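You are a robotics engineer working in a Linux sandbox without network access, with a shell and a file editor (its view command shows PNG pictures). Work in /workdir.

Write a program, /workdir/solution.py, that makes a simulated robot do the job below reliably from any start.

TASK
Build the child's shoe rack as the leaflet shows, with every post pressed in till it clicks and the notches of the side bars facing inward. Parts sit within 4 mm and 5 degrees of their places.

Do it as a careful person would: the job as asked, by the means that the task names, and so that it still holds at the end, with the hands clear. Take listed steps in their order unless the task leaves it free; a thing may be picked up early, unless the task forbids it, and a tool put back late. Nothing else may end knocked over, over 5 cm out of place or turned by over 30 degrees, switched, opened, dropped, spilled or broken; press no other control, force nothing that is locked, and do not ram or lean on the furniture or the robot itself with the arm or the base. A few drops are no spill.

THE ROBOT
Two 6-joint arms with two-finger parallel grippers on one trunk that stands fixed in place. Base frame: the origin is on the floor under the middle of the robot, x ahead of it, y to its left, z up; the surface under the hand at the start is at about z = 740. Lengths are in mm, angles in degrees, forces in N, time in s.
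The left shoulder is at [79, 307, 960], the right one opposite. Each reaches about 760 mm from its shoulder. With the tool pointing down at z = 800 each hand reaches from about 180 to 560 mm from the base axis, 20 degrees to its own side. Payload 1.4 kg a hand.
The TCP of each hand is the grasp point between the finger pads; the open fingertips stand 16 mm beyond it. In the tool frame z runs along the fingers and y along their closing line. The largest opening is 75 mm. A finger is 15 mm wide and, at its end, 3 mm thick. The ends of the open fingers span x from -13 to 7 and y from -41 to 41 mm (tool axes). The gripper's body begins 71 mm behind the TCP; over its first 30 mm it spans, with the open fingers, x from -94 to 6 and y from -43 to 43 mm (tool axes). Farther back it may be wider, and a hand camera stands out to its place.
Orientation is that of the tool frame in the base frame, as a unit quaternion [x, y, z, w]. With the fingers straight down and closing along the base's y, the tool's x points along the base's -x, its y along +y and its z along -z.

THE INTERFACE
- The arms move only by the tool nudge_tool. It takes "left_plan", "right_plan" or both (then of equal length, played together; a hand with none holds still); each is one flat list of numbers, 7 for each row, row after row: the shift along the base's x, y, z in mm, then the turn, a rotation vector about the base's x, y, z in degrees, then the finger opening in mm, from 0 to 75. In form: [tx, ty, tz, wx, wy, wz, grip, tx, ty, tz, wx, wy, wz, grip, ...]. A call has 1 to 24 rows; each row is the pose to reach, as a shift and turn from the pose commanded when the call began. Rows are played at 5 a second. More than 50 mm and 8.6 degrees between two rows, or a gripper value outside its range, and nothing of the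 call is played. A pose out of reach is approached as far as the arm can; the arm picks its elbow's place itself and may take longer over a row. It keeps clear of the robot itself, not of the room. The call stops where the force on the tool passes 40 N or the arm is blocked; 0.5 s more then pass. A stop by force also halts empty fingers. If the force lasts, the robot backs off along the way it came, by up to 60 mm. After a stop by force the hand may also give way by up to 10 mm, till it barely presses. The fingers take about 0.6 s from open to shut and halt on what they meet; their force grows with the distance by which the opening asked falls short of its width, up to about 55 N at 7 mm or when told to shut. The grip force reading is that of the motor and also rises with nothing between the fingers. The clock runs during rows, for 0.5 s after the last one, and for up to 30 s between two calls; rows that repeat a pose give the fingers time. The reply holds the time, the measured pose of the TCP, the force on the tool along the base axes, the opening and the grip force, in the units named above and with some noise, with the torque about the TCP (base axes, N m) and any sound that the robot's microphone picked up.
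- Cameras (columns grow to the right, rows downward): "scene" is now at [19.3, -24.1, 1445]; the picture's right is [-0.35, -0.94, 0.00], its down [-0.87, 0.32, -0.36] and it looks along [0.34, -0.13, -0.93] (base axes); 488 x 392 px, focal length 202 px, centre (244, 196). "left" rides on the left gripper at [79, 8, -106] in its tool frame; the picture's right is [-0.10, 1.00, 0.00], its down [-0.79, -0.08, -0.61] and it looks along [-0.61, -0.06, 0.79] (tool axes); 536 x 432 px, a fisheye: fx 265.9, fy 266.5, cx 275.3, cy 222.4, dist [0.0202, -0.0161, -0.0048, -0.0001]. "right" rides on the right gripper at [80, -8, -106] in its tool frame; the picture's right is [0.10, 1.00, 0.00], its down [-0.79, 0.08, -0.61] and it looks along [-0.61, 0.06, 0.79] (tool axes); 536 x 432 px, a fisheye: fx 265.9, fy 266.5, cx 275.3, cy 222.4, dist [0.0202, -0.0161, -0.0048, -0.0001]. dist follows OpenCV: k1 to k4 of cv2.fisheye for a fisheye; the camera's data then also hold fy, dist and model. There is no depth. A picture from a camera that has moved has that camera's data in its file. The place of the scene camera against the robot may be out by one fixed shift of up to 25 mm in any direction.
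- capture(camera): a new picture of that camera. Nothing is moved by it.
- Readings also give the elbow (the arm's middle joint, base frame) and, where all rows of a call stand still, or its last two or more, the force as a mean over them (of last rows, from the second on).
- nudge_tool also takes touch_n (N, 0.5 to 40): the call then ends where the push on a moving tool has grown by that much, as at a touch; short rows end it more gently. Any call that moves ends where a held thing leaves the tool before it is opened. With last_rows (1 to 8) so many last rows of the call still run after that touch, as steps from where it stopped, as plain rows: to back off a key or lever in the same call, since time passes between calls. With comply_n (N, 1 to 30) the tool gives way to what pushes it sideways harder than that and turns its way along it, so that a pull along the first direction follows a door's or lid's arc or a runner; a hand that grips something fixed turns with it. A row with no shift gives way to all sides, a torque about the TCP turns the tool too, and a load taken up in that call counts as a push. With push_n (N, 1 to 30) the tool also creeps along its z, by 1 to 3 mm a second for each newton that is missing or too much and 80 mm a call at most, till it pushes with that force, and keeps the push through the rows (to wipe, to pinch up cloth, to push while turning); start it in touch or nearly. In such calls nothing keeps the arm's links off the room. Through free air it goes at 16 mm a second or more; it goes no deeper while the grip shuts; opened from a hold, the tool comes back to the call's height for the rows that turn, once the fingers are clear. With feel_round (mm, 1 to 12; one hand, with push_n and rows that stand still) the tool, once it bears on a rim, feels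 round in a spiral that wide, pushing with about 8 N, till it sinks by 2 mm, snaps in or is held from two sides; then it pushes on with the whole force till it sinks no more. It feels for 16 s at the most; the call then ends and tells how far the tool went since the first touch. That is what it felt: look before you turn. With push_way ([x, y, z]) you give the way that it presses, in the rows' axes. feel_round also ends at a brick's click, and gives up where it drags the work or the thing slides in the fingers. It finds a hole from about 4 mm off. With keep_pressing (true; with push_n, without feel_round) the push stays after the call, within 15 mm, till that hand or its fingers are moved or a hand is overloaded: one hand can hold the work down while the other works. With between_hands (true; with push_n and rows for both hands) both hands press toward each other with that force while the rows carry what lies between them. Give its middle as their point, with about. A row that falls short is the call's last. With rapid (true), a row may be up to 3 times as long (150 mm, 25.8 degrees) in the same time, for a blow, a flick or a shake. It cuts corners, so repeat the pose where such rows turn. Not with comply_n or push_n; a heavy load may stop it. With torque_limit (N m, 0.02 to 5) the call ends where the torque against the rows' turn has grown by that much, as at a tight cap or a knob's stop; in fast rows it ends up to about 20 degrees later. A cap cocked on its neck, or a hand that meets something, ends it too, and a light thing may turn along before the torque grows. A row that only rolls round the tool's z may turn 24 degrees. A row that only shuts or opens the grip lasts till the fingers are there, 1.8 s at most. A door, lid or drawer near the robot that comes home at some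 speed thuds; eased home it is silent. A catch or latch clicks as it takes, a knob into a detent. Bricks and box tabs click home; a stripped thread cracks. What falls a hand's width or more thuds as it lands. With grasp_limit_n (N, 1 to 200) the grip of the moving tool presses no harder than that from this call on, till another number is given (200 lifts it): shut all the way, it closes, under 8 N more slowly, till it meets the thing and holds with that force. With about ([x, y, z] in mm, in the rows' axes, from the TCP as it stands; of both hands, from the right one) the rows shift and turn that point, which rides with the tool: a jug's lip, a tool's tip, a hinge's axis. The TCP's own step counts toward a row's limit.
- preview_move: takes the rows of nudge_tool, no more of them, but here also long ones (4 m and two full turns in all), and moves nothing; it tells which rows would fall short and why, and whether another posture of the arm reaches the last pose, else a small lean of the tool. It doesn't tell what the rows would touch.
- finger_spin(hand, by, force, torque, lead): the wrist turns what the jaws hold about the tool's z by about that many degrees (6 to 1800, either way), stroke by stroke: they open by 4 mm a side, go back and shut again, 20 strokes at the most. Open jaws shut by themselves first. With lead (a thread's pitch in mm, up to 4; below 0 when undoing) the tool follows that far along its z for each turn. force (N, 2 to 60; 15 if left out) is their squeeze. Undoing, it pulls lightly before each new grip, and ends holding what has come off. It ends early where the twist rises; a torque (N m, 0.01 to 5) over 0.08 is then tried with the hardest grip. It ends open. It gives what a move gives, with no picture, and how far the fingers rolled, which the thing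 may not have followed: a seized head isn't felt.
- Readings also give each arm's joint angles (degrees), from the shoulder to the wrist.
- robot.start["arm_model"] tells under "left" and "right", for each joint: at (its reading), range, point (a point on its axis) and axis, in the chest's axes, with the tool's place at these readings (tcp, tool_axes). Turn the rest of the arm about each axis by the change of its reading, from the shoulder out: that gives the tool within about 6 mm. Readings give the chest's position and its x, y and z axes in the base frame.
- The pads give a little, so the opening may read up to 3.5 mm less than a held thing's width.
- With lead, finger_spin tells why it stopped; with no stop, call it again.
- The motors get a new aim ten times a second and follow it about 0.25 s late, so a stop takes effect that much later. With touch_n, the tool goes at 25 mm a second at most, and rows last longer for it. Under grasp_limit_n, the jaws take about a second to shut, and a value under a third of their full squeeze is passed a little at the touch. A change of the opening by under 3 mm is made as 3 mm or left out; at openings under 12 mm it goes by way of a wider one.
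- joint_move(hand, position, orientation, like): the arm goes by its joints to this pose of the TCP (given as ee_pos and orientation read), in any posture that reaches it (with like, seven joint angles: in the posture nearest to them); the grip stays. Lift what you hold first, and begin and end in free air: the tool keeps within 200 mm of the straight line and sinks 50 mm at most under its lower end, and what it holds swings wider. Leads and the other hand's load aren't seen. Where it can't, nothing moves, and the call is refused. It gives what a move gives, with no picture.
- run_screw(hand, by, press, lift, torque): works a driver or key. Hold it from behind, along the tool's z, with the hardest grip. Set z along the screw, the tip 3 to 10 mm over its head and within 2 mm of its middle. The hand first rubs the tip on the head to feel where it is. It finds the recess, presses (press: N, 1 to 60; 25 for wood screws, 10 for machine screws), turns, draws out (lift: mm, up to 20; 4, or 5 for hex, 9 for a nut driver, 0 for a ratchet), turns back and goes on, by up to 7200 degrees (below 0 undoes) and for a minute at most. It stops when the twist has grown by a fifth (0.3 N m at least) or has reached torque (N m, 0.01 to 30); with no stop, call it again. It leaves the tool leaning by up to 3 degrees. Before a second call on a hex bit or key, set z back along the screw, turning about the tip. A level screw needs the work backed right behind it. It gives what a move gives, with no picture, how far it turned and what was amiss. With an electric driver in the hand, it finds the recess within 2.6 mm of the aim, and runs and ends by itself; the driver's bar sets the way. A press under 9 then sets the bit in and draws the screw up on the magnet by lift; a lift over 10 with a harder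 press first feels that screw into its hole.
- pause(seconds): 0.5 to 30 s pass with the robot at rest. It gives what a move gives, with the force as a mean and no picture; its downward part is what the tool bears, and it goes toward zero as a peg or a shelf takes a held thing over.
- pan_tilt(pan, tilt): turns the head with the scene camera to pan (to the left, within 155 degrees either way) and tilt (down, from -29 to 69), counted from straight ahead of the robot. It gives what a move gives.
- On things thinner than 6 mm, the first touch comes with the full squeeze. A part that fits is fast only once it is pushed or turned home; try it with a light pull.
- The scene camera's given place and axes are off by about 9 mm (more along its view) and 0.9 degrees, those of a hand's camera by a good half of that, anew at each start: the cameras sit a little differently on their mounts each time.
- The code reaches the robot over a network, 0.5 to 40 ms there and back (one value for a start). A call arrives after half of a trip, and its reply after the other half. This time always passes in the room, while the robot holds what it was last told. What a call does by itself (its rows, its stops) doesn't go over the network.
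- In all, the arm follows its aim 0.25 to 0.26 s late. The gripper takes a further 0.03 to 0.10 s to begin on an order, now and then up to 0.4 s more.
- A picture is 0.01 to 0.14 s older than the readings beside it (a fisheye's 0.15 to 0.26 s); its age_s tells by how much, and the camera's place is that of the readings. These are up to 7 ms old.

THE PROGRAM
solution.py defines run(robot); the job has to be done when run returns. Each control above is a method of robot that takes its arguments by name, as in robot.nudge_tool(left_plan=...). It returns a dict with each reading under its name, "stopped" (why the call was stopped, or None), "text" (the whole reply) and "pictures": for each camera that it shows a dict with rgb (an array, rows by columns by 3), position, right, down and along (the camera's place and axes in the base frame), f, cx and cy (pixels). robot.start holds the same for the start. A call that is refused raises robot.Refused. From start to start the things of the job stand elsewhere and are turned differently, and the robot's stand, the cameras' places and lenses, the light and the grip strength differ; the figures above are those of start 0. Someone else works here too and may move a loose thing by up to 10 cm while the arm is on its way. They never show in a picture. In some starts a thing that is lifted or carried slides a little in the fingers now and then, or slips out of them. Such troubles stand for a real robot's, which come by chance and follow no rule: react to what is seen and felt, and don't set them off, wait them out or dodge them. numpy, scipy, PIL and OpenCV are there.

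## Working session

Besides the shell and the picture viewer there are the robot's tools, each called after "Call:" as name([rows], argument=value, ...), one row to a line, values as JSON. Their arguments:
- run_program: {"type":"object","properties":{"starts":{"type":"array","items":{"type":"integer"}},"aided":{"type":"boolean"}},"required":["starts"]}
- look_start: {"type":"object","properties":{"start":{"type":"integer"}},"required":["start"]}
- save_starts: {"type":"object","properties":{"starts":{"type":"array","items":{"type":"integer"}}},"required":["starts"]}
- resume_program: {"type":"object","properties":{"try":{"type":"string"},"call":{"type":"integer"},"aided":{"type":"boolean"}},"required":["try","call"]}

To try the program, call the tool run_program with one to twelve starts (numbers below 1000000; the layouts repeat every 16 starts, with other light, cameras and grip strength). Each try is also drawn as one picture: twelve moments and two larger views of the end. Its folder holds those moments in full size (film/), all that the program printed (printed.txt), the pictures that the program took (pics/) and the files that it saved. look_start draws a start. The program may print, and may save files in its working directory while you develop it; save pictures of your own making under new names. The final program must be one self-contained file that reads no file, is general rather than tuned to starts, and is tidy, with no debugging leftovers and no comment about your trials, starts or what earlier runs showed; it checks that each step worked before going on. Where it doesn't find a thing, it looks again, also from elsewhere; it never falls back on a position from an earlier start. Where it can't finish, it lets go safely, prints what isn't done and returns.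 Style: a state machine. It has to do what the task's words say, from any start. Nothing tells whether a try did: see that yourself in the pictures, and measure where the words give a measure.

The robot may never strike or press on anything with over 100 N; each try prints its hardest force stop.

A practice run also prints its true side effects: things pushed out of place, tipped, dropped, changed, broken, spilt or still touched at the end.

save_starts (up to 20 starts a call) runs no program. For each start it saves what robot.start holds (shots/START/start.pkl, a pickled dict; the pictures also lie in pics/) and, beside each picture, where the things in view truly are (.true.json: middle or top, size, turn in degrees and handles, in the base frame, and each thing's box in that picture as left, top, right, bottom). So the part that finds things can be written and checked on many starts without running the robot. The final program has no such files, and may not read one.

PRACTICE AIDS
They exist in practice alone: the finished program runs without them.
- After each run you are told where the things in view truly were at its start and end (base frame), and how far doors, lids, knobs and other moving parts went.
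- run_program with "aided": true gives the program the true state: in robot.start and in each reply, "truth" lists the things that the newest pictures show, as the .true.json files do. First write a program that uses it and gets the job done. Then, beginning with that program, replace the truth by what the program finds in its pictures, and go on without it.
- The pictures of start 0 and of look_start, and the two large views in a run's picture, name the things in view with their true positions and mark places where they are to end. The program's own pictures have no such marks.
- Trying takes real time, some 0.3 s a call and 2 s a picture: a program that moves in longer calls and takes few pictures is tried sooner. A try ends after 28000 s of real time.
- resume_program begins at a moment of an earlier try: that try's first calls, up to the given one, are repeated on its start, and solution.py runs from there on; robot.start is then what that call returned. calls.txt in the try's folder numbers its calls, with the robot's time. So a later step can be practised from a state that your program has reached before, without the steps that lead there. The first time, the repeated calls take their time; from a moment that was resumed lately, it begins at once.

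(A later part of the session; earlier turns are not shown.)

```bash
cd /workdir && sed -n 405,598p src/d_sight.py && sed -n 130,208p src/b_shapes.py
```

```text
            here, anywhere = (view.rod_sides(X, half, side, close + k * np.outer(lever, lever))[1] for k in (0, 100))
            votes.append(np.clip(here - max(0.38, anywhere - 0.08), -0.16, 0.08))
        return votes

    def from_above(self, view, height, xs, ys):
        """Pixels of a level grid over the table, and its points in the camera's axes."""
        grid = np.stack(np.meshgrid(xs, ys, [TABLE + height], indexing="ij"), -1)[:, :, 0]
        P = apply(inv(self.belief.camera(view.name)), grid)
        return view.pixels(P), P

    def bare(self, view, thing):
        """Mask of the pixels that no other thing and no arm accounts for; a bar also stands out on things of other colours."""
        mask, (things, arms) = view.open.copy(), self.surroundings(view.name, self.belief.group(thing))
        for kind, X in things:
            points = apply(X, kind.shape.points)
            shows_on = thing.kind in BARS and (kind is SHELF and thing.searches or kind.colour not in (thing.kind.colour, "wood"))
            if view.shows(points).any() and not shows_on:
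                view.cover(mask, points, 2)
        for x, y, z, r in arms[arms[:, 2] > arms[:, 3]]:
            view.cover(mask, apply(aligned(UP, unit([x, y, z])), RING * r) + [x, y, z], 1)
        return mask

    def before_shelf(self, view, P):
        """Which points have the shelf behind them."""
        X = inv(self.belief.shelf.pose) @ self.belief.camera(view.name)
        return np.isfinite(SHELF.shape.cast(X[:3, 3], unit(P) @ X[:3, :3].T))

    def candidates(self, view, thing, depths, level):
        """Places and headings at a level at which a blob of the thing's colour and size lies, the clearest first."""
        kind = thing.kind
        cell = 2.5 if kind.round else 4.0
        xs, ys = np.arange(*depths, cell), np.arange(-700, 700, cell)
        uv, P = self.from_above(view, level + (12 if kind.round else 24), xs, ys)
        usable = view.shows(P, self.bare(view, thing)) & (norm(P) < (1100 if view.name == "scene" else 520))
        if usable.sum() < 500:
            return []
        values = sample(view.signal(kind.colour), uv)
        slats = np.zeros_like(usable)
        if kind is MIDDLE_BAR:
            slats[usable] = self.before_shelf(view, P[usable])
        for ground in filter(np.any, (usable & ~slats, slats)):
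            values[ground] -= np.median(values[ground])
        values = np.clip(values, -0.2, 0.8) * usable.astype(np.float32)
        offsets = np.arange(-int(kind.shape.ball[3] / cell) - 6, 1) * cell
        offsets = np.stack(np.meshgrid(*[np.r_[offsets, -offsets[-2::-1]]] * 2, indexing="ij"), -1)
        headings, responses, hidden = np.arange(0, 180, 2 if kind is RAIL else 5), [], []
        for angle in headings:
            plan = offsets @ turn("z", angle)[:2, :2]
            beyond = np.min([(np.abs(plan - box[:2]) - box[2:]).max(2) for box in kind.footprint], 0)
            inner, ring = (part / part.sum() for part in (beyond < 0, np.abs(beyond - 9) < 5))
            responses.append(cv2.filter2D(values, -1, inner - ring, borderType=cv2.BORDER_CONSTANT))
            hidden.append(cv2.filter2D(np.float32(~usable), -1, inner) if kind in BARS else 0 * values)
        merits = np.array(responses) * (1 + np.minimum(hidden, 0.6))
        best, which = merits.max(0), merits.argmax(0)
        peaks = np.argwhere((best == maximum_filter(best, int(44 / cell))) & (best > 0.17))
        return [at(xs[i], ys[j], TABLE + level) @ turn("z", headings[which[i, j]])
                for i, j in sorted(peaks, key=lambda p: -best[tuple(p)])[:8]]

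    def propped(self, thing, frame, camera):
        """A frame on the table, raised toward the camera and tipped so that a part along its x rests on what lies there."""
        along = np.repeat(np.linspace(-0.5, 0.5, 31) * thing.kind.length, 2)
        points, sky = apply(frame, np.c_[along, np.tile([-9, 9], 31), 0 * along]), frame[:3, 3] + 5000 * UP
        heights = np.zeros(len(points))
        for other in self.belief.known():
            if not (other.hand or other.built or other.kind is POST or other is thing):
                depth = other.kind.shape.cast(apply(inv(other.pose), sky), unit(points - sky) @ other.pose[:3, :3])
                heights = np.maximum(heights, norm(points - sky) - depth)
        slopes = np.linspace(-0.4, 0.4, 41)
        lifts = (heights - np.outer(slopes, along)).max(1)
        toward = camera[:3, 3] - frame[:3, 3]
        return shifted(frame, lifts.min() * toward / toward[2]) @ turn("y", -slopes[lifts.argmin()] / DEG)

    def locate(self, view, thing, flat):
        """The best fit of the thing, lying in any of its ways, near a place: score, fit, resting pose and its doubt."""
        belief, kind, fits = self.belief, thing.kind, []
        back, unsteady = inv(belief.camera(view.name)), spread([0, 0, 6], [6, 4, 0])
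        others, arms = self.surroundings(view.name, belief.group(thing))
        riders = [(rider.kind, back @ flat @ inv(thing.pose) @ rider.pose) for rider in belief.group(thing)[1:]]
        surroundings, beds = (others + riders, arms), [(flat, 0)]
        if flat[2, 3] > TABLE:
            beds = [(flat, 2 * unsteady)] * bool(np.all(np.abs(apply(inv(belief.shelf.pose), flat[:3, 3])[:2]) < [165, 60]))
        elif kind.width and (frame := self.propped(thing, flat, inv(back)))[2, 3] > TABLE + 2:
            beds.append((frame, unsteady))
        for rest, (frame, rocking) in itertools.product(kind.rests, beds):
            A = adjoint(inv(frame @ rest)) @ belief.camera_moves(view.name)
            doubt = np.linalg.inv(np.linalg.inv(A @ belief.P @ A.T) + np.linalg.inv(spread(4, 1)))
            T, flaw = frame @ rest, 0.08 * (rest is not kind.rests[0]) + 0.04 * (frame is not flat)
            near, far = (carried(self.lying_doubt(kind, mm) + rocking, frame, T) for mm in (10, 40))
            fit = self.fit(view, kind, back @ T, doubt + near, surroundings)
            if fit and kind is RAIL:
                along, blemish = self.slide(view, fit.pose)
                T, flaw, far = T @ along, flaw + blemish, near
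                fit = self.fit(view, kind, fit.pose @ along, spread(1.5, 0.3), surroundings)
            if fit and fit.count > 30 and self.is_plausible(view, kind, fit.pose) and not self.taken(thing, inv(back) @ fit.pose):
                fits.append((fit.share - flaw, fit, T, far))
            if fits and fits[-1][0] > 0.85:
                break
        return max(fits, key=lambda f: f[0], default=(0,))

    def is_plausible(self, view, kind, X):
        """Whether both ends of a find are in view, a post isn't a stretch of something longer, and a bar has its hue."""
        if kind is POST:
            hue = sample(view.signal(kind.colour), view.pixels(apply(X, np.outer([-72, -46, 46, 72], UP))))
            if np.abs(np.diff(hue))[::2].min() < 0.15:
                return False
        if kind in BARS:
            P = apply(X, np.linspace(*kind.ends, 60))
            clear = ~self.before_shelf(view, P) | (kind is TOP_BAR)
            red, green, _ = np.log(sample(view.rgb, view.pixels(P[None]))[0, clear] + 10).T
            has_hue = (green - red if kind.colour == "teal" else red - green - 0.12) > 0.2
            if clear.sum() < 8 or has_hue.mean() < (0.35 if clear.all() else 0.7):
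                return False
        return view.shows(apply(X, kind.ends)).all()

    @staticmethod
    def slide(view, X):
        """The shift of a rail along itself to the ends of its bright line; and how far gaps or blurred ends speak against it."""
        z, length = np.arange(-300, 301), int(RAIL.length)
        lines = apply(X, z[:, None, None] * UP + np.outer([0, -10, 10], unit(np.cross(UP, inv(X)[:3, 3]))))
        values, shown = sample(view.signal("silver"), view.pixels(lines)), view.shows(lines[:, 0])
        ridge = (np.clip(values[:, 0] - values[:, 1:].mean(1), 0, 0.4) - 0.15) * shown
        rise = 8 * gaussian_filter1d(values[:, 0], 2.5, order=1) * shown
        ends = np.clip([rise[:-length], -rise[length:]], 0, 0.6)
        best = np.argmax(np.convolve(ridge, np.ones(length + 1), "valid") / 20 + ends.sum(0))
        broken = np.mean(ridge[best:best + length] < -0.08) > 0.1
        return at(0, 0, z[best] + length / 2), 0.18 * broken + (ends[:, best].max() < 0.3)

    @staticmethod
    def lying_doubt(kind, mm):
        height = 2 if kind.round else 0.2
        return spread([mm, mm, height], [0.1, 0.08 * height + 0.1, min(8, 0.8 * mm / kind.length / DEG)])

    def discover(self, view, depths):
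        """Looks, between two values of x, for the things that have no pose or have twice not been found at it."""
        belief = self.belief
        for kind in [SHELF] if view.name == "scene" else [SHELF, *BARS, BLOCK, HOLDER, POST, RAIL]:
            store = next((t for t in belief.of(*STORES) if STORES[t.kind][0] is kind), None)
            if store and store.pose is None:
                continue
            if store:
                self.restock(view, store)
            missing = [t for t in belief.of(kind) if t.pose is None
                       or (t.misses > 1 and not (t.base or t.hand or kind in STORES))]
            if not missing:
                continue
            deepest = depths[1] - (20 if kind in BARS else 50)
            may_lie_on_rails = kind is TOP_BAR and missing[0].searches and any(rail.built for rail in belief.of(RAIL))
            finds = [self.locate(view, missing[0], place) for level in ([0, RAIL_MIDDLE + 3] if may_lie_on_rails else [0])
                     for place in self.candidates(view, missing[0], depths, level) if place[0, 3] < deepest]
            least = 0.65 - 0.05 * min(missing[0].searches, 2) * (kind in BARS) if kind.width else self.least_share(missing[0])
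            for _, fit, T, doubt in sorted((f for f in finds if f[0] > least), key=lambda f: -f[0]):
                if not missing or self.taken(missing[0], belief.camera(view.name) @ fit.pose):
                    continue
                thing = missing[0]
                belief.put(thing, T, doubt)
                belief.observe_thing(view.name, thing, fit)
                may_be_inverted = kind is MIDDLE_BAR and (thing.searches or T[2, 2] < 0.7)
                thing.odds = np.array([9.0, 9, 0, 0]) * (not may_be_inverted)
                if kind not in STORES or self.stock(view, thing):
                    self.follow_all(view, belief.group(missing.pop(0)))

    def shows_in(self, view, part, T):
        """The share of a part's outline that the picture shows at T; None if too little would be in view."""
        X = inv(self.belief.camera(view.name)) @ T
        fit = self.fit(view, part.kind, X, spread(1, 0.3), self.surroundings(view.name, [part]))
        return fit.share if fit and fit.count > 20 else None

    def stock(self, view, store):
        """Fills the post block or the rail holder; where the picture doesn't show the parts, it was something else."""
        belief, (kind, slots, doubt) = self.belief, STORES[store.kind]
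        for part, slot in zip(belief.of(kind), slots):
            belief.put(part, store.pose @ slot, doubt, store)
        shares = [share for part in belief.of(kind) if (share := self.shows_in(view, part, part.pose)) is not None]
        if len(shares) < 4 or np.median(shares) < 0.45:
            for thing in belief.group(store):
                belief.lose(thing)
        return store.pose is not None

    def restock(self, view, store):
        """Looks for missing posts or rails in the free places of their store. A post seen there is not lying about."""
        kind, slots, doubt = STORES[store.kind]
        for T in store.pose @ np.array(slots):
            astray = [t for t in self.belief.of(kind) if t.pose is None or kind is POST and not (t.base or t.hand)]
            part = min(astray, key=lambda t: t.pose is not None, default=None)
            if part and not self.taken(part, T, store) and (self.shows_in(view, part, T) or 0) > 0.7:
                self.belief.put(part, T, doubt, store)

    def taken(self, thing, T, but=None):
        """Whether another thing already fills the place."""
        points = apply(T, thing.kind.balls[:, :3])
        return any(np.mean(t.kind.solid.distance(apply(inv(self.belief.where(t)), points)) < 4) > 0.15
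                   for t in self.belief.known() if t is not but and t not in self.belief.group(thing))

    def back_of_table(self, view):
LEAFLET_LEAN, LEAFLET_HEIGHT = 65.0, 260.0


class Kind:
    """A kind of thing: its shape and colour, its long axis, and the ways in which it can lie on the table.

    Its footprint is made of rectangles (x, y, half length, half breadth); its solid is a plainer shape to keep clear of.
    """

    def __init__(self, name, shape, colour, axis, rests, width=0.0, weight=0.0, footprint=None, solid=None):
        self.name, self.shape, self.colour, self.rests = name, shape, colour, rests
        self.width, self.weight = width, weight
        self.axis = np.eye(3)["xyz".index(axis)]
        self.round = isinstance(shape, Rod)
        size = shape.high - shape.low
        self.length, self.breadth = size @ self.axis, np.median(size)
        self.ends = shape.ball[:3] + np.outer([-0.5, 0.5], self.axis * (self.length - self.breadth))
        self.balls = np.array([np.r_[p, self.breadth / 2] for p in np.linspace(*self.ends, int(self.length / 16))])
        self.solid = solid or shape
        self.footprint = np.array(footprint or [(0, 0, self.length / 2, self.breadth / 2)])


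def bar_shape(capped):
    """A side bar along y; its notches open upward and toward +x."""
    cuts = [-61] + [y + d for y in (-NOTCH_PITCH, 0, NOTCH_PITCH) for d in (-7.25, 7.25)] + [61]
    boxes = [(-9.2, 9.2, -61, 61, 8.4, 19), (-9.2, -6, -61, 61, 19, 33.7)]
    boxes += [(-6, 9.2, y0, y1, 19, 33.7) for y0, y1 in zip(cuts[::2], cuts[1::2])]
    ends = (-SOCKET_Y, SOCKET_Y)
    if capped:
        return Shape(boxes, [(0, y, 0, 31.5, 12.5) for y in ends], [(0, y, 30, 12.9, 8.4) for y in ends], step=3)
    return Shape(boxes, [(0, y, 0, 40, 12.5) for y in ends], holes=[(0, y, 40, 11) for y in ends], step=3)


def shelf_shape():
    boxes = [(x - 9, x + 9, -62.5, 62.5, 4.5, 19.5) for x in (-SOCKET_X, SOCKET_X)]
    boxes += [(-150, 150, y - 11.5, y + 11.5, 11.5, 17.5) for y in np.arange(-1.5, 2) * 32.1]
    return Shape(boxes, [(x, y, 7, 26, 13) for x, y in SOCKETS], holes=[(x, y, 26, 11) for x, y in SOCKETS], step=7)


def holder_shape():
    boxes = [(x - 10, x + 10, -118, 118, 0, 12) for x in (-110, 110)] + [(-100, 100, -12, 12, 0, 7.4)]
    boxes += [(x - 10, x + 10, y - 2.9, y + 2.9, 12, 17.8) for x in (-110, 110) for y in np.r_[GROOVES - 9.6, GROOVES + 9.6]]
    return Shape(boxes, step=7)


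def bar_rests(height):
    lying = [at(0, 0, 12.5) @ turn("z", -90) @ turn("y", roll) @ at(0, 0, -height / 2) for roll in (90, -90)]
    return [turn("z", -90)] + lying


SHELF = Kind("shelf", shelf_shape(), "teal", "x", [np.eye(4)])
BLOCK = Kind("post block", Shape([(-46.3, 46.3, -100, 100, 0, 30)], step=6), "wood", "y", [turn("z", -90)])
HOLDER = Kind("rail holder", holder_shape(), "wood", "x", [np.eye(4)],
              footprint=[(-110, 0, 10, 118), (110, 0, 10, 118), (0, 0, 100, 12)],
              solid=Shape([(-120, -100, -118, 118, 0, 18), (100, 120, -118, 118, 0, 18), (-100, 100, -12, 12, 0, 7.4)]))
POST = Kind("post", Rod(8, 118), "black", "z", [at(0, 0, 8) @ turn("y", 90)], 16, 0.25)
RAIL = Kind("rail", Rod(6, 320), "silver", "z", [at(0, 0, 6) @ turn("y", 90)], 12, 0.6)
MIDDLE_BAR = Kind("middle bar", bar_shape(False), "teal", "y", bar_rests(40), 18.4, 0.4)
TOP_BAR = Kind("top bar", bar_shape(True), "orange", "y", bar_rests(38), 18.4, 0.4)
BARS = (MIDDLE_BAR, TOP_BAR)
FLIPS = [np.eye(4), turn("z", 180), at(0, 0, 42.1) @ turn("y", 180), at(0, 0, 42.1) @ turn("x", 180)]
KIT = [SHELF, BLOCK, HOLDER] + [POST] * 8 + [MIDDLE_BAR] * 2 + [TOP_BAR] * 2 + [RAIL] * 6
SEATED = spread(0.3, 0.3)
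STORES = {BLOCK: (POST, [at(x, y, POST_MIDDLE) for x in (-25, 25) for y in (-75, -25, 25, 75)], spread([0.4, 0.4, 0.3], 0.6)),
          HOLDER: (RAIL, [at(0, y, 18) @ turn("y", 90) for y in GROOVES], spread([0.2, 0.5, 0.5], 0.1))}


# ---------------------------------------------------------------- the robot's own shape

MOUNTS = {"left": pose(expm(np.radians([-28.44, -31.35, 91.78])), [78.85, 7.82, -105.57]),
          "right": pose(expm(np.radians([-30.6, -27.74, 81.11])), [79.26, -7.82, -106.42])}
FINGER_SKEW = {"left": 0.0, "right": 0.33}  # degrees between the fingers' edges, as their camera sees them, and the pads
FINGER = np.array([  # z, thickness, bevel of the inner face, x of the back edge
    [-71, 10, 3, -50], [-45, 22, 2.9, -50], [-42, 20.24, 2.78, -47.77], [-32, 16.14, 2.15, -40.6],
    [-20, 11.09, 1.43, -32.88], [-9, 6.84, 0.8, -26.06], [-2, 5.71, 0.31, -21.54], [6, 4.24, 0.05, -15.89],
    [13, 3.13, 0.11, -9.23], [16, 2.79, 0, -6.4]])
FINGER_FRONT = 5.7
WIDE = 75.0
```

```bash
cd /workdir && sed -n 1,22p src/d_sight.py; sed -n 64,153p src/d_sight.py; cat dev/t142.py; cat dev/common.py
```

```text
# ---------------------------------------------------------------- pictures

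def stand_out(rgb, colour):
    """A number for each pixel that is high on things of the colour and low round them."""
    r, g, b = rgb[..., 0], rgb[..., 1], rgb[..., 2]
    if colour == "teal":
        return 0.9 * np.log(np.maximum(g - r, 0) + 25)
    if colour == "orange":
        return 0.9 * np.log(np.maximum(r - g, 0) + 25)
    if colour == "wood":
        return 0.7 * np.log(np.maximum(r - b, 0) + 30) + 0.3 * np.log(g + 20)
    if colour == "silver":
        return np.log(np.minimum(r, 0.5 * (r + b)) + 20)
    return 2.5 * np.log((b + 20) / (r + 20))


def sample(image, uv):
    flat = uv.astype(np.float32).reshape(len(uv), -1, 2)
    values = cv2.remap(image, flat[..., 0], flat[..., 1], cv2.INTER_LINEAR, borderMode=cv2.BORDER_REPLICATE)
    return values.reshape(uv.shape[:-1] + image.shape[2:])



    def signal(self, colour):
        if colour not in self.signals:
            self.signals[colour] = cv2.GaussianBlur(stand_out(self.rgb, colour), (0, 0), 1.0)
        return self.signals[colour]

    def slopes(self):
        """How the three colours change to the right and downward."""
        image = cv2.GaussianBlur(np.log(self.rgb + 25), (0, 0), 0.8)
        return cv2.Sobel(image, -1, 1, 0) / 8, cv2.Sobel(image, -1, 0, 1) / 8

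    def contrast(self, uv, normal, colour):
        """How well the picture bears out an outline at these pixels."""
        inside, outside = (sample(self.signal(colour), uv + k * normal) for k in (-2.5, 2.5))
        return np.clip(inside - outside, -0.1, 0.5)

    def linearise(self, X, points, out):
        """For outline points of a thing at X: pixels, outward normals, and how the pixels move with its twist."""
        P, R = apply(X, points), X[:3, :3]
        uv = self.pixels(P)
        shift = np.stack([(self.pixels(P + 0.01 * axis) - uv) / 0.01 for axis in R.T], -1)
        moves = np.concatenate([shift, np.cross(points[:, None], shift)], -1)
        along = (shift @ np.cross(out, points - inv(X)[:3, 3])[..., None])[..., 0]
        normal = unit(along[:, ::-1] * [1, -1])
        normal *= np.sign(np.sum(normal * (shift @ out[..., None])[..., 0], 1))[:, None]
        return uv, normal, moves

    def edges(self, uv, normal, colour, reach, faint):
        """How far out along each normal the colour ends, and whether it does so within reach; some edges may be faint."""
        def profile(offsets):
            line = uv[:, None] + offsets[..., None] * normal[:, None]
            return sum(sample(self.rgb, line + k * normal[:, None, ::-1] * [1, -1]) for k in (-1, 0, 1)) / 3
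        steps = np.arange(-reach.max() - 3, reach.max() + 6, 0.5)
        fall = -2 * gaussian_filter1d(stand_out(profile(steps[None]), colour), 1.6, axis=1, order=1)
        peak = (fall >= maximum_filter(fall, (1, 3))) & (np.abs(steps) <= reach[:, None]) & (fall > 0.08 - 0.05 * faint[:, None])
        merit = np.minimum(fall, 0.25) * np.exp(-0.5 * (steps / reach[:, None]) ** 2) + 0.2 * fall
        best = np.argmax(np.where(peak, merit, -9), 1)
        offset = steps[best]
        near = profile(offset[:, None] + np.arange(-2, 2.1, 0.5))
        step = near[:, :1] - near[:, -1:]
        inside = np.sum((near - near[:, -1:]) * step, 2) / (np.sum(step ** 2, 2) + 1e-3)
        return offset + np.clip(np.clip(inside, -0.2, 1.2).sum(1) / 2 - 2.25, -1, 1), peak.any(1)

    def rod_sides(self, X, points, side, doubt):
        """How far a rod is off to the side at its first and last points in view, how well it shows, and mm per pixel.

        A glossy rod may be lighter or darker than what is behind it; but it has two sharp edges, and is even all along.
        """
        def pixel_step(way):
            return self.pixels(apply(X, axis + way / 2)) - self.pixels(apply(X, axis - way / 2))
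        axis, radius = points * UP, np.abs(points[0] @ side)
        pixel = 1 / np.median(norm(pixel_step(side)))
        step = max(pixel / 4, 0.2)
        reach = int(min(3 * np.sqrt(doubt.diagonal().max()) + pixel, 25) / step)
        middle, half = reach + int((radius + 6 * pixel) / step), round(radius / step)
        strip = self.pixels(apply(X, axis[:, None] + np.arange(-middle, middle + 1)[:, None] * step * side))
        (dx, dy), tangent = (sample(slope, strip) for slope in self.slopes), unit(pixel_step(UP))[:, None]
        across, along = norm(dx * tangent[..., 1:] - dy * tangent[..., :1]), norm(dx * tangent[..., :1] + dy * tangent[..., 1:])
        sharp = np.maximum(across - gaussian_filter1d(across, 2 * pixel / step, axis=1), 0)
        edge = gaussian_filter1d(sharp / (sharp + 0.03), pixel / step / 2, axis=1)
        uneven = uniform_filter1d(along / (along + 0.06), max(1, int((2 * radius - 3 * pixel) / step)), axis=1)
        shifts = np.stack(np.meshgrid(*[np.arange(-reach, reach + 1)] * 2), -1).reshape(-1, 2)
        oddness = np.sum(shifts @ np.linalg.inv(doubt) * shifts, 1) * step ** 2
        shifts, oddness = shifts[oddness < 12], oddness[oddness < 12]
        share = (points[:, 2] - points[:, 2].min()) / np.ptp(points[:, 2])
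        rows, columns = np.arange(len(points)), middle + np.round(shifts @ [1 - share, share]).astype(int)
        inward = [np.sign(points @ side).astype(int) * (half - round(k * pixel / step)) for k in (0, 0.5, 1)]
        score = np.max([edge[rows, columns + k].mean(1) for k in inward], 0) - uneven[rows, columns].mean(1) / 4
        best = np.argmax(score - 0.025 * oddness)
        return shifts[best] * step, score[best], pixel

    def rod_end(self, X, rim, reach):
        """How far along its z a rod's end is from this rim; NaN if it isn't clear within so many mm.

        Whatever the rod mirrors, it looks alike all along; so the first sharp change on the way out is its end.
        """
        way = np.sign(rim[0, 2]) * UP
        pixel = 1 / norm(np.diff(self.pixels(apply(X, [rim[0], rim[0] + way])), axis=0))[0]
        reach = min(2 + reach / pixel, 25)
        steps = np.arange(-reach - 10, reach + 3, 0.25)
        lines = apply(X, rim[:, None] + (pixel * steps[:, None] - BEVEL) * way)
        change = gaussian_filter1d(np.log(sample(self.rgb, self.pixels(lines)) + 20), 3, axis=1, order=1)
        change = np.mean(np.tanh(10 * norm(change)), 0)
        sharp = (change >= maximum_filter(change, 9)) & (change > max(0.2, 0.35 * change.max()))
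        first = steps[np.argmax(sharp)]
        clear = sharp.any() and abs(first) <= reach and pixel < 2 and self.shows(lines).mean() > 0.9
        return first * pixel * way[2] if clear else np.nan


from common import *
from t62 import replay
run='33.213'; f=folder(run); ims=[]
for n in [number(a) for a in sorted(glob.glob(f+'/snaps/look*.pkl'),key=number) if number(a)>280][:22]:
    t0=time.time(); c0=Sight.candidates; C=[]
    def cand(s,*a): r=c0(s,*a); C.extend([x[:2,3] for x in r]); return r
    Sight.candidates=cand; job,v,F=replay(run,n); Sight.candidates=c0; b=job.belief
    bar=[t for t in b.of(MIDDLE_BAR) if not t.built][0]
    print(n,'%.1fs'%(time.time()-t0),np.array(C).round().tolist()[:4],bar.pose is not None and (middle(MIDDLE_BAR,bar.pose).round(),bar.pose[:3,0].round(2),bar.pose[:3,2].round(2),bar.odds,F.get(bar) and round(F[bar].share,2)))
    if bar.pose is not None and len(ims)<4: ims.append(overlay(job.sight,v,[bar],1.5))
mont(ims,'/workdir/v/a.png',2,1)
import sys,pickle,subprocess,importlib,time,json,os
sys.path[:0]=['/workdir','/workdir/dev']
subprocess.run([sys.executable,'/workdir/build.py','/workdir/dev/lib.py','/workdir/dev/snap.py'],check=True)
from lib import *
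import lib
from mont import mont
np.set_printoptions(precision=2,suppress=True,linewidth=200)
def overlay(sight,view,things=None,s=2,fits=None):
    b=sight.belief; img=cv2.resize((255*(view.rgb/255)**.8)[:,:,::-1].astype(np.uint8),None,fx=s,fy=s,interpolation=cv2.INTER_CUBIC)
    for t in things or b.known():
        X=inv(b.camera(view.name))@b.where(t); P,o=sight.outline(view,t.kind,X,sight.surroundings(view.name,[t]))
        for u in (view.pixels(apply(X,P))+.5)*s-.5: cv2.circle(img,tuple(np.round(u*16).astype(int)),14,(255,0,255),-1,cv2.LINE_AA,4)
        if t.kind in BARS:
            u=(view.pixels(apply(X,[[0,0,34],[22,0,34]]))*s).astype(int); cv2.line(img,tuple(u[0]),tuple(u[1]),(0,255,255),2)
        if fits and fits.get(t):
            u=(view.pixels(apply(X,P.mean(0) if len(P) else np.zeros(3)))*s).astype(int); cv2.putText(img,'%d'%(100*fits[t].share),tuple(u),0,.5,(0,255,0),1)
    return img
NAMES={'bottom shelf':SHELF,'rack post':POST,'rack rail':RAIL,'middle side bar':MIDDLE_BAR,'top side bar':TOP_BAR}
def errors(b,truth):
    out=[]
    for tr in truth:
        k=NAMES.get(tr['name']); c=[t for t in b.known() if t.kind is k]
        if k is None: continue
        if not c: out.append((tr['name'],None,None)); continue
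        d=[apply(b.where(t),k.shape.ball[:3]*(k is not SHELF)+[0,0,13*(k is SHELF)])-tr['centre'] for t in c]; i=np.argmin(norm(np.array(d)))
        out.append((tr['name'],d[i],c[i]))
    return out
import glob
def folder(run):
    r,_,s=str(run).partition('.'); return glob.glob(f'/workdir/runs/{int(r):03d}_start{s or "*"}')[0]
ST=pickle.load(open('/workdir/shots/0/start.pkl','rb')); FIELDS={}
def snap(run,n,kind='look'):
    f=glob.glob(f'{folder(run)}/snaps/{kind}{n:03d}*.pkl') if kind=='look' else glob.glob(f'{folder(run)}/snaps/state{n:03d}_{kind}.pkl')
    job=load_obj(f[0])
    if not FIELDS: FIELDS.update(Planner(job.belief,job.room,job.sight,ST).fields)
    job.planner.fields=FIELDS
    job.folder=os.path.dirname(os.path.dirname(f[0])); return job
def picture(folder,n):
    looks=sorted(glob.glob(f'{folder}/snaps/look*.pkl')); pics=sorted((f for f in glob.glob(f'{folder}/pics/*.png') if 'scene' not in f and '/000_' not in f),key=lambda f:int(os.path.basename(f).split('_')[0]))
    f=pics[len(pics)-len(looks)+looks.index(f'{folder}/snaps/look{n:03d}.pkl')]; p=json.load(open(f[:-4]+'.json')); p['rgb']=cv2.imread(f)[:,:,::-1]; return f[:-4].split('_')[-1],p
import re
def events(f):
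    return sorted(glob.glob(f+'/snaps/look*.pkl')+glob.glob(f+'/snaps/state*.pkl'),key=lambda x:(int(re.findall(r'\d{3,}',os.path.basename(x))[0]),os.path.getmtime(x)))
def number(a): return int(re.findall(r'\d{3,}',os.path.basename(a))[0])
def truth_of(f,n): return pickle.load(open(f'{f}/snaps/truth{n:03d}.pkl','rb'))
def true_shelves(f):
    """look number -> true shelf pose, refined by the built parts"""
    seats=[s for st in leaflet() for s in st if s.kind is not RAIL and s.pose[2,3]<120]; groups={}; key=None; keys={}
    for a in sorted(glob.glob(f+'/snaps/truth*.pkl'),key=number):
        t=pickle.load(open(a,'rb')); s=next((x for x in t if x['name']=='bottom shelf'),None)
        if s: key=(s['centre'][0],s['centre'][1],s['yaw'])
        keys[number(a)]=key
        if key: groups.setdefault(key,set()).update((x['name'],*x['centre']) for x in t if x['tilt'] in(0,180) and x['name'] in('rack post','middle side bar'))
    out={}
    for key,items in groups.items():
        S=at(key[0],key[1],740)@turn('z',key[2]+(180 if np.sin(key[2]*DEG)<0 else 0)); A=[np.zeros(2)]; B=[np.zeros(2)]
        for name,*c in items:
            p=apply(inv(S),c)
            for s in seats:
                if NAMES[name] is s.kind and norm(p[:2]-s.pose[:2,3])<3 and abs(p[2]-(67 if s.kind is POST else 128))<1: A.append(s.pose[:2,3]); B.append(p[:2])
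        A,B=np.array(A),np.array(B); J=np.zeros((len(A),2,3)); J[:,0,0]=J[:,1,1]=1; J[:,0,2]=-A[:,1]; J[:,1,2]=A[:,0]
        J=np.vstack([J.reshape(-1,3),[0,0,1/DEG]]); x=np.linalg.lstsq(J,np.r_[(B-A).ravel(),0],rcond=None)[0]; out[key]=S@at(x[0],x[1])@turn('z',x[2]/DEG)
    return {n:out.get(k) for n,k in keys.items()}
def middle(kind,T): return apply(T,kind.shape.ball[:3])
```

```bash
cd /workdir && cat dev/t119.py; grep -n "slipped\|search\|drop" runs/034_start251/trace.txt | head -30; echo; grep -n "slipped\|search\|drop" runs/034_start241/trace.txt | head -30
```

```text
from common import *
from t62 import replay
ims=[]
for a in sys.argv[1:]:
    run,ns=a.split(':')
    for n in map(int,ns.split(',')):
        job,v,F=replay(run,n); im=overlay(job.sight,v,fits=F,s=1.5); cv2.putText(im,f'{run}:{n}{v.name[0]}',(5,15),0,.5,(0,255,255),1); ims.append(im)
mont(ims,'/workdir/v/a.png',2,1)
78:  TROUBLE dropped on purpose
80:  TROUBLE the post has slipped out of the fingers
84:#82 search: lower far right post 
88:#86 search: lower far right post 
149:#142 search: lower near left post 
153:#146 search: lower near left post 
200:#185 search: lower near right post 
204:#189 search: lower near right post 
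303:  TROUBLE dropped on purpose
305:  TROUBLE the middle bar has slipped out of the fingers
314:#282 search: right middle bar 
326:  TROUBLE the middle bar has slipped out of the fingers
330:#295 search: right middle bar 
345:#308 search: right middle bar 
349:#312 search: right middle bar 
355:#319 search: right middle bar 
359:#323 search: right middle bar 
424:#388 search: right middle bar 
429:#392 search: right middle bar 
450:  TROUBLE dropped on purpose
452:  TROUBLE the rail has slipped out of the fingers
460:#413 search: lower far rail 
676:#606 search: lower near rail 
680:#610 search: lower near rail 

152:  TROUBLE dropped on purpose
154:  TROUBLE the post has slipped out of the fingers
162:#148 search: lower near right post 
166:#152 search: lower near right post 
257:  TROUBLE dropped on purpose
259:  TROUBLE the middle bar has slipped out of the fingers
267:#239 search: right middle bar 
271:#243 search: right middle bar 
275:#247 search: right middle bar 
441:#394 search: upper far left post 
445:#398 search: upper far left post 
561:#494 search: upper near right post 
565:#498 search: upper near right post 
569:#502 search: upper near right post 
573:#505 search: upper near right post 
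577:#509 search: upper near right post 
581:#513 search: upper near right post 
585:#517 search: upper near right post 
589:#521 search: upper near right post 
593:#525 search: upper near right post 
597:#529 search: upper near right post 
601:#533 search: upper near right post 
605:#537 search: upper near right post 
609:#541 search: upper near right post 
613:#545 search: upper near right post 
627:#559 search: upper near right post 
631:#563 search: upper near right post 
635:#567 search: upper near right post 
639:#571 search: upper near right post 
643:#575 search: upper near right post 
```

```bash
cd /workdir && ls runs/034_start251/snaps | grep look | sed -n 18,34p | tr '\n' ' '; echo;  ls runs/034_start241/snaps | grep look | sed -n 36,48p| tr '\n' ' '; cd dev; python t119.py 34.251:85,145 34.241:151,155
```

```text
look102.pkl look108.pkl look116.pkl look121.pkl look127.pkl look129.pkl look138.pkl look141.pkl look145.pkl look149.pkl look153.pkl look161.pkl look165.pkl look170.pkl look172.pkl look181.pkl look184.pkl 
look203.pkl look205.pkl look207.pkl look213.pkl look219.pkl look223.pkl look238.pkl look242.pkl look246.pkl look250.pkl look257.pkl look264.pkl look268.pkl 
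```

View /workdir/v/a.png

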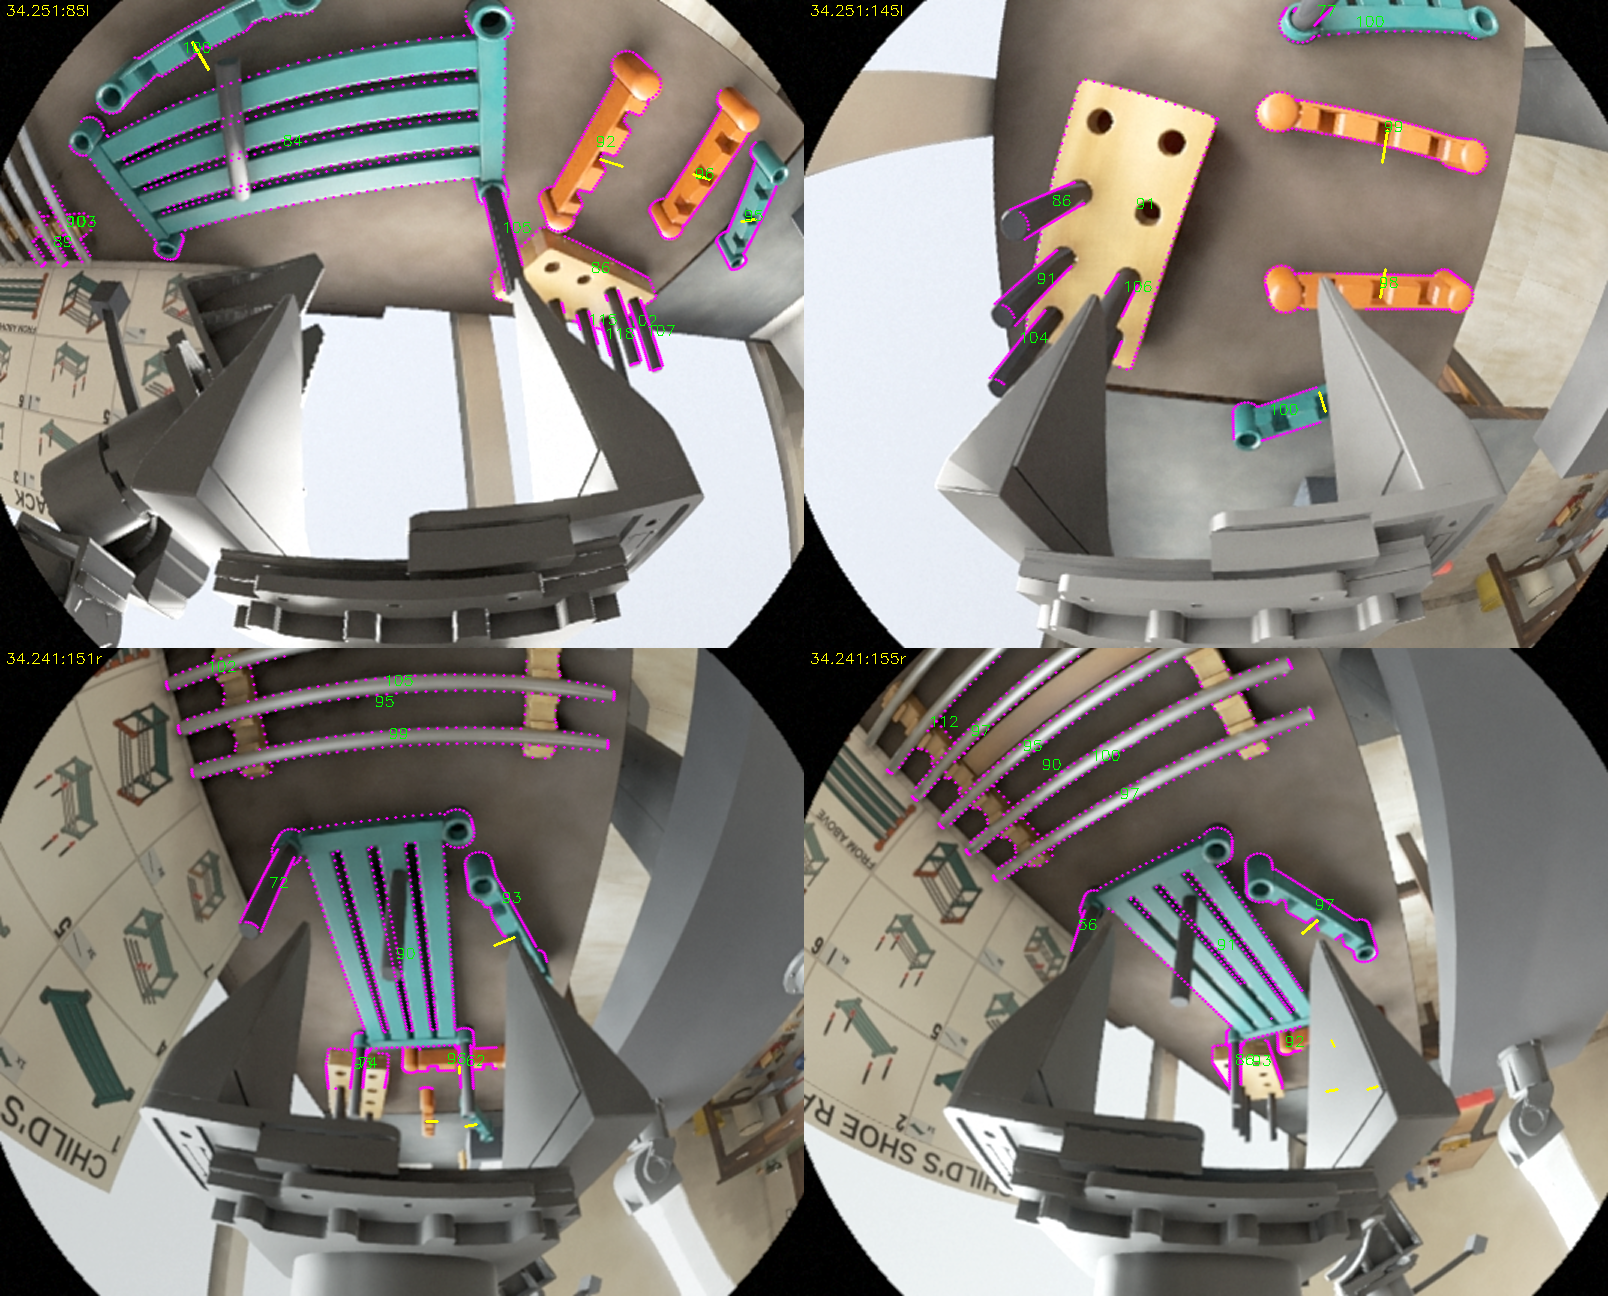

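```bash
cd /workdir && sed -n 1,46p src/g_plan.py; sed -n 77,120p src/g_plan.py;  sed -n 198,266p src/g_plan.py; cat dev/t144.py; cat dev/t62.py
```

```text
# ---------------------------------------------------------------- choosing grasps, relays and viewpoints

Grasp = collections.namedtuple("Grasp", "pose opening cost firm")
Move = collections.namedtuple("Move", "cost action hand part place tool opening partner", defaults=[None])
HOVER = 55.0
SPINS = np.array([turn("z", angle) for angle in range(0, 360, 15)])


def pinch(point, azimuth, tilt, depth):
    """A hand that has the point on the middle line of its pads, this far beyond the TCP."""
    return tool(point, azimuth, tilt) @ at(6 - 0.4 * depth, 0, -depth)


def rod_grasps(opening, rows):
    return [Grasp(flip @ pinch([0, 0, along], 0, tilt, depth), opening, cost, True)
            for along, tilt, depth, cost in rows for flip in (np.eye(4), turn("y", 180))]


def bar_grasps(opening, rows):
    return [Grasp(turn("z", side) @ at(0, 0, 21) @ turn("y", roll) @ pinch([0, along, 0], 90, tilt, depth),
                  opening, cost, not roll)
            for along, tilt, roll, depth, cost in rows for side in (0, 180)]


BAR_GRASPS = bar_grasps(38, [
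    (0, 0, 0, 4, 0.1), (0, 15, 0, 4, 0), (0, 30, 0, 4, 0.3), (0, 45, 0, 4, 1), (0, -15, 0, 4, 0.6),
    (-21, 0, 0, 4, 0.8), (-21, 30, 0, 4, 0.8), (21, 0, 0, 4, 0.8), (-46, 15, 0, 4, 2), (-46, 45, 0, 4, 3.5),
    *[(along, tilt, 0, 8, 1.2) for along in (-21, 0, 21) for tilt in (-20, -10, 0)], (33, -8, 0, 8, 2), (33, 8, 0, 8, 2),
    *[(0, tilt, side * roll, 9, roll / 6) for tilt in (0, 20) for roll in (15, 26, 37) for side in (-1, 1)]])
BAR_GRASPS += bar_grasps(27, [(along, tilt, 0, 10, 3.5) for along in (-21, 0, 21) for tilt in (-15, 10)])
BAR_GRASPS += bar_grasps(44, [(along, tilt, roll, 10, 2) for roll in (-90, 90) for along, tilt in
                              ((-48, 45), (-48, 25), (-48, 0), (-21, 35), (0, 50), (21, 35), (21, -15), (48, -20))])
GRASPS = {
    POST: rod_grasps(36, [(42, 30, 0, 0), (42, 43, 0, 0.5), (42, 15, 0, 0.8), (42, 0, 0, 2), (42, -18, 0, 2.8),
                          (33, 62, 9, 3), (33, 90, 9, 5), (-33, 90, 9, 5), (33, -55, 9, 4)]),
    RAIL: rod_grasps(30, [(0, 90, 6, 0), (0, 70, 6, 0.5), (0, 110, 6, 0.5), (45, 90, 6, 1), (45, 70, 6, 1.3),
                          (-45, 90, 6, 1), (0, 90, 10.5, 1.5), (45, 80, 10.5, 2.5), (-45, 90, 10.5, 2.5)]),
    MIDDLE_BAR: BAR_GRASPS, TOP_BAR: BAR_GRASPS}
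BAR_MAKESHIFTS = [grasp for opening, rolls in ((32, (-20, -12, -6, 0, 6, 12, 20)), (39, (-102, -90, -78, 78, 90, 102)))
                  for grasp in bar_grasps(opening, itertools.product(range(-44, 34, 11), range(-20, 51, 14), rolls, [10], [4]))]
MAKESHIFTS = {
    POST: rod_grasps(29, itertools.product(range(-42, 43, 14), range(45, 130, 15), [11], [6])),
    RAIL: rod_grasps(25, itertools.product(range(-75, 76, 25), range(60, 130, 15), [11], [4])),
    MIDDLE_BAR: BAR_MAKESHIFTS, TOP_BAR: BAR_MAKESHIFTS}


    def venture(self, troubles):
        """The more has gone wrong, the more the choice is varied, and the less spare room a hand is given."""
        self.whim, self.squeeze = 0.7 * min(troubles, 3) + 0.1 * troubles, np.clip(4 + 1.5 * troubles, 8, 15)

    def shun(self, move, cost):
        """Hand poses like those of a move that has failed cost more from now on."""
        self.shunned += [(m.hand, m.tool, cost) for m in (move, move.partner) if m]

    def rate(self, hand, T, opening, purpose, part):
        """The cost of each pose in an array: infinite if the hand can't come to it."""
        kin = self.belief.kin[hand]
        q = kin.inverse(np.array([shifted(T, -d * way_in(purpose, T)) for d in (0, 0.4 * HOVER, HOVER + 10)]))
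        margin = kin.margin(q).min(0)
        cost = np.where(margin > 5, (np.maximum(22 - margin, 0) / 9) ** 2, np.inf)
        if purpose != "meet":
            cost[T[:, 2, 2] > -0.25] = np.inf
        i = np.flatnonzero(np.isfinite(cost))
        if len(i):
            gaps = self.room.clearance(hand, q[:, i], opening, ignore=[part], alone=True)
            gap = np.minimum(gaps.min(0), gaps[-1] - 6)
            cost[i] += np.where(gap > -self.squeeze, (np.maximum(12 - gap, 0) / 6) ** 2 + (gap < 0) * (15 - 3 * gap), np.inf)
            cost[i] += (np.maximum(22 - gaps[-1], 0) / 9) ** 2
            lever = kin.jacobian(q[0, i], T[i, :3, 3])[:, 2]
            give = np.sum(lever ** 2 / Arm.STIFFNESS, 1)
            cost[i] += (give / 5.5) ** 3 * (1 if purpose == "press" else 0.3) + 0.3 * (q[0, i, 5] / 1.5) ** 2
            if purpose == "press":
                leeway = self.room.leeway(hand, q[0, i] - 24 * lever / Arm.STIFFNESS, opening)
                cost[i] += np.interp(leeway, [-60, -10, 0, 12], [30, 12, 3, 0])
            if part.kind.round:
                cost[i] += (1 if purpose == "meet" else 12) * T[i, 2, 1] ** 2
        for _, failed, penalty in (entry for entry in self.shunned if entry[0] == hand):
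            cost += penalty * np.exp(-np.sum(((T - failed)[:, :3] / [0.5, 0.5, 0.5, 50]) ** 2, (1, 2)))
        return cost + self.whim * self.random.random(len(cost))

    def options(self, hand, part, grasps, places, purpose, used=True):
        """For each place of a part and each grasp: the cost and pose of the hand, a rod being turned as suits best."""
        spins = SPINS if part.kind.round else SPINS[:1]
        T = np.array(places)[:, None, None] @ spins @ np.array([g.pose for g in grasps])[:, None]
        cost, openings = np.full(T.shape[:3], np.inf), np.array([g.opening for g in grasps])
        for opening in set(openings):
            some = (openings == opening) & used
            cost[:, some] = self.rate(hand, T[:, some].reshape(-1, 4, 4), opening, purpose, part).reshape(cost[:, some].shape)
        return cost.min(2), np.take_along_axis(T, cost.argmin(2)[:, :, None, None, None], 2)[:, :, 0]

        return value, moves

    def pick(self, parts, seats, surcharges=None):
        """Shares the parts out among the seats: pairs of a seat and the move that takes up its part, the cheapest first."""
        grasps = GRASPS[parts[0].kind] + [grasp for part in parts for grasp in self.makeshifts(part)]
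        price = np.array([g.cost for g in grasps])
        picks = {hand: [self.options(hand, part, grasps, [part.pose], "pick") for part in parts] for hand in HANDS}
        costs = np.array([[cost[0] + price for cost, _ in picks[hand]] for hand in HANDS])
        costs += 0 if surcharges is None else surcharges[:, None]
        wanted = dict(zip(HANDS, np.isfinite(costs).any(1)))
        values = [self.seatings(parts[0], grasps, seat)[0] for seat in seats]

        def share_out():
            totals = np.array([[costs[h] + value[hand] for h, hand in enumerate(HANDS)] for value in values])
            for s, p in zip(*linear_sum_assignment(totals.min((1, 3)).clip(max=100))):
                h, g = np.unravel_index(totals[s, :, p].argmin(), totals[s, :, p].shape)
                T = picks[HANDS[h]][p][1][0, g]
                yield seats[s], Move(totals[s, h, p, g], "pick", HANDS[h], parts[p], parts[p].pose, T, grasps[g].opening)
        plans = list(share_out())
        for worth, *places in self.helps(parts[0]):
            if max(move.cost for _, move in plans) > worth:
                for value in values:
                    self.relays(parts[0], grasps, value, wanted, *places)
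                plans = list(share_out())
        return sorted(plans, key=lambda plan: plan[1].cost)

    def carry(self, part, seat):
        """The best next move for a held part."""
        grasps = [self.present_grasp(part)] + GRASPS[part.kind]
        value, moves = self.seatings(part, grasps, seat)
        wanted = {hand: np.arange(len(grasps)) < (hand == part.hand) for hand in HANDS}
        for worth, *places in self.helps(part):
            if value[part.hand][0] > worth:
                moves.update(self.relays(part, grasps, value, wanted, *places)[0])
        return moves[part.hand, 0]

    @staticmethod
    def present_grasp(part):
        return Grasp(inv(part.pose), 46 if part.kind in BARS else GRASPS[part.kind][0].opening, np.inf, True)

    def holds(self, part, grasps, purpose):
        """The grasps of a part where it is, for each hand, with the moves that take them; the cheapest first."""
        holds = []
        for hand in HANDS:
            cost, T = self.options(hand, part, grasps, [part.pose], purpose)
            holds += [(grasp, Move(cost[0, g] + grasp.cost, purpose, hand, part, part.pose, T[0, g], grasp.opening))
                      for g, grasp in enumerate(grasps)]
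        return sorted(holds, key=lambda hold: hold[1].cost)

    def easiest(self, part, purpose):
        return self.holds(part, GRASPS[part.kind], purpose)[0][1]

    def makeshifts(self, part):
        """For a part that lies in a tight place, the best of many more grasps than the usual ones."""
        if part.base and part.base.kind in STORES or self.easiest(part, "pick").cost < self.DEAR:
            return []
        return [grasp for grasp, move in self.holds(part, MAKESHIFTS[part.kind], "pick")[:8] if np.isfinite(move.cost)]

    def standing_aside(self, posts, bars):
        """For each loose post, a surcharge unless it is among those that most keep a hand from one of the bars."""
        gaps = np.full(len(posts), 20.0)
        for bar in bars:
            with self.room.foreseen((), (POST,)):
                move = self.easiest(bar, "pick")
            if self.easiest(bar, "pick").cost > move.cost + 3:
                q = self.belief.kin[move.hand].inverse(np.array([shifted(move.tool, rise * UP) for rise in (0, 25, HOVER)]))
                body = self.room.body(move.hand, q, move.opening).reshape(-1, 4)
                gaps = np.minimum(gaps, [ball_gaps(moved_balls(post.pose, POST.balls), body) for post in posts])
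        return np.minimum((gaps - gaps.min()) / 2, 10)
from common import *
for run,n in (('33.218',631),('32.208',720),('33.218',153),('33.218',236),('33.218',601)):
    f=folder(run); s=min(glob.glob(f+'/snaps/state*_choose.pkl'),key=lambda a:abs(number(a)-n)); job=snap(run,number(s),'choose'); b=job.belief; pl=job.planner; pl.shunned=[]
    for k in range(9):
        t0=time.time()
        for st in job.steps:
            for seat in st: seat.troubles=k
        try: r=job.choose(); m=job.move; print(run,n,k,r,job.seat.name,m.part.kind.name,m.hand,round(m.cost,1),m.tool[:3,3].round(),m.tool[:3,2],m.opening,job.room.clearances(m.hand,b.kin[m.hand].inverse(m.tool),m.opening,ignore=[m.part],alone=True),'%.1fs'%(time.time()-t0)); break
        except Trouble as t: print(run,k,t,'%.1fs'%(time.time()-t0))
from common import *
# t62 run:n ... zoomed replay round the seat
def replay(run,n):
    job=snap(run,n); b=job.belief; h,p=picture(job.folder,n); F={}
    f0=job.sight.follow
    def follow(v,t): F[t]=f=f0(v,t); return f
    job.sight.follow=follow
    class R:
        def capture(s,camera): return {'pictures':{h:p}}
    job.robot=R(); job.arms[h].wait=lambda:None
    v=job.look(h); return job,v,F
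def zoom(job,v,F,point,half=50,s=5):
    b=job.belief; u=v.pixels(apply(inv(b.camera(v.name)),point)); img=cv2.resize((255*(v.rgb/255)**.7)[:,:,::-1].astype(np.uint8),None,fx=s,fy=s,interpolation=cv2.INTER_CUBIC)
    for t in b.known():
        X=inv(b.camera(v.name))@b.where(t); P,o=job.sight.outline(v,t.kind,X,job.sight.surroundings(v.name,[t]))
        for w in (v.pixels(apply(X,P))+.5)*s-.5: cv2.circle(img,tuple(np.round(w*16).astype(int)),20,(255,0,255),-1,cv2.LINE_AA,4)
    img=cv2.copyMakeBorder(img,*[2*half*s]*4,0); x,y=(np.clip(u,-half,[536+half,432+half])*s).astype(int)+2*half*s
    return img[y-half*s:y+half*s,x-half*s:x+half*s].copy()
if __name__=='__main__':
    ims=[]
    for a in sys.argv[1:]:
        run,ns=a.split(':')
        for n in map(int,ns.split(',')):
            job,v,F=replay(run,n); b=job.belief; p=job.move.part
            print(run,n,' '.join(f'{t.kind.name[:2]}{b.things.index(t)}:{f.share*100:.0f}/{f.count}' for t,f in F.items() if f))
            im=zoom(job,v,F,apply(b.shelf.pose@job.seat.pose,[0,0,-25 if p.kind is POST else 10]),50 if p.kind is POST else 83,5 if p.kind is POST else 3); cv2.putText(im,f'{run}:{n}{v.name[0]}',(5,15),0,.5,(0,255,255),1); ims.append(im)
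    mont(ims,'/workdir/v/a.png',3,1)
```

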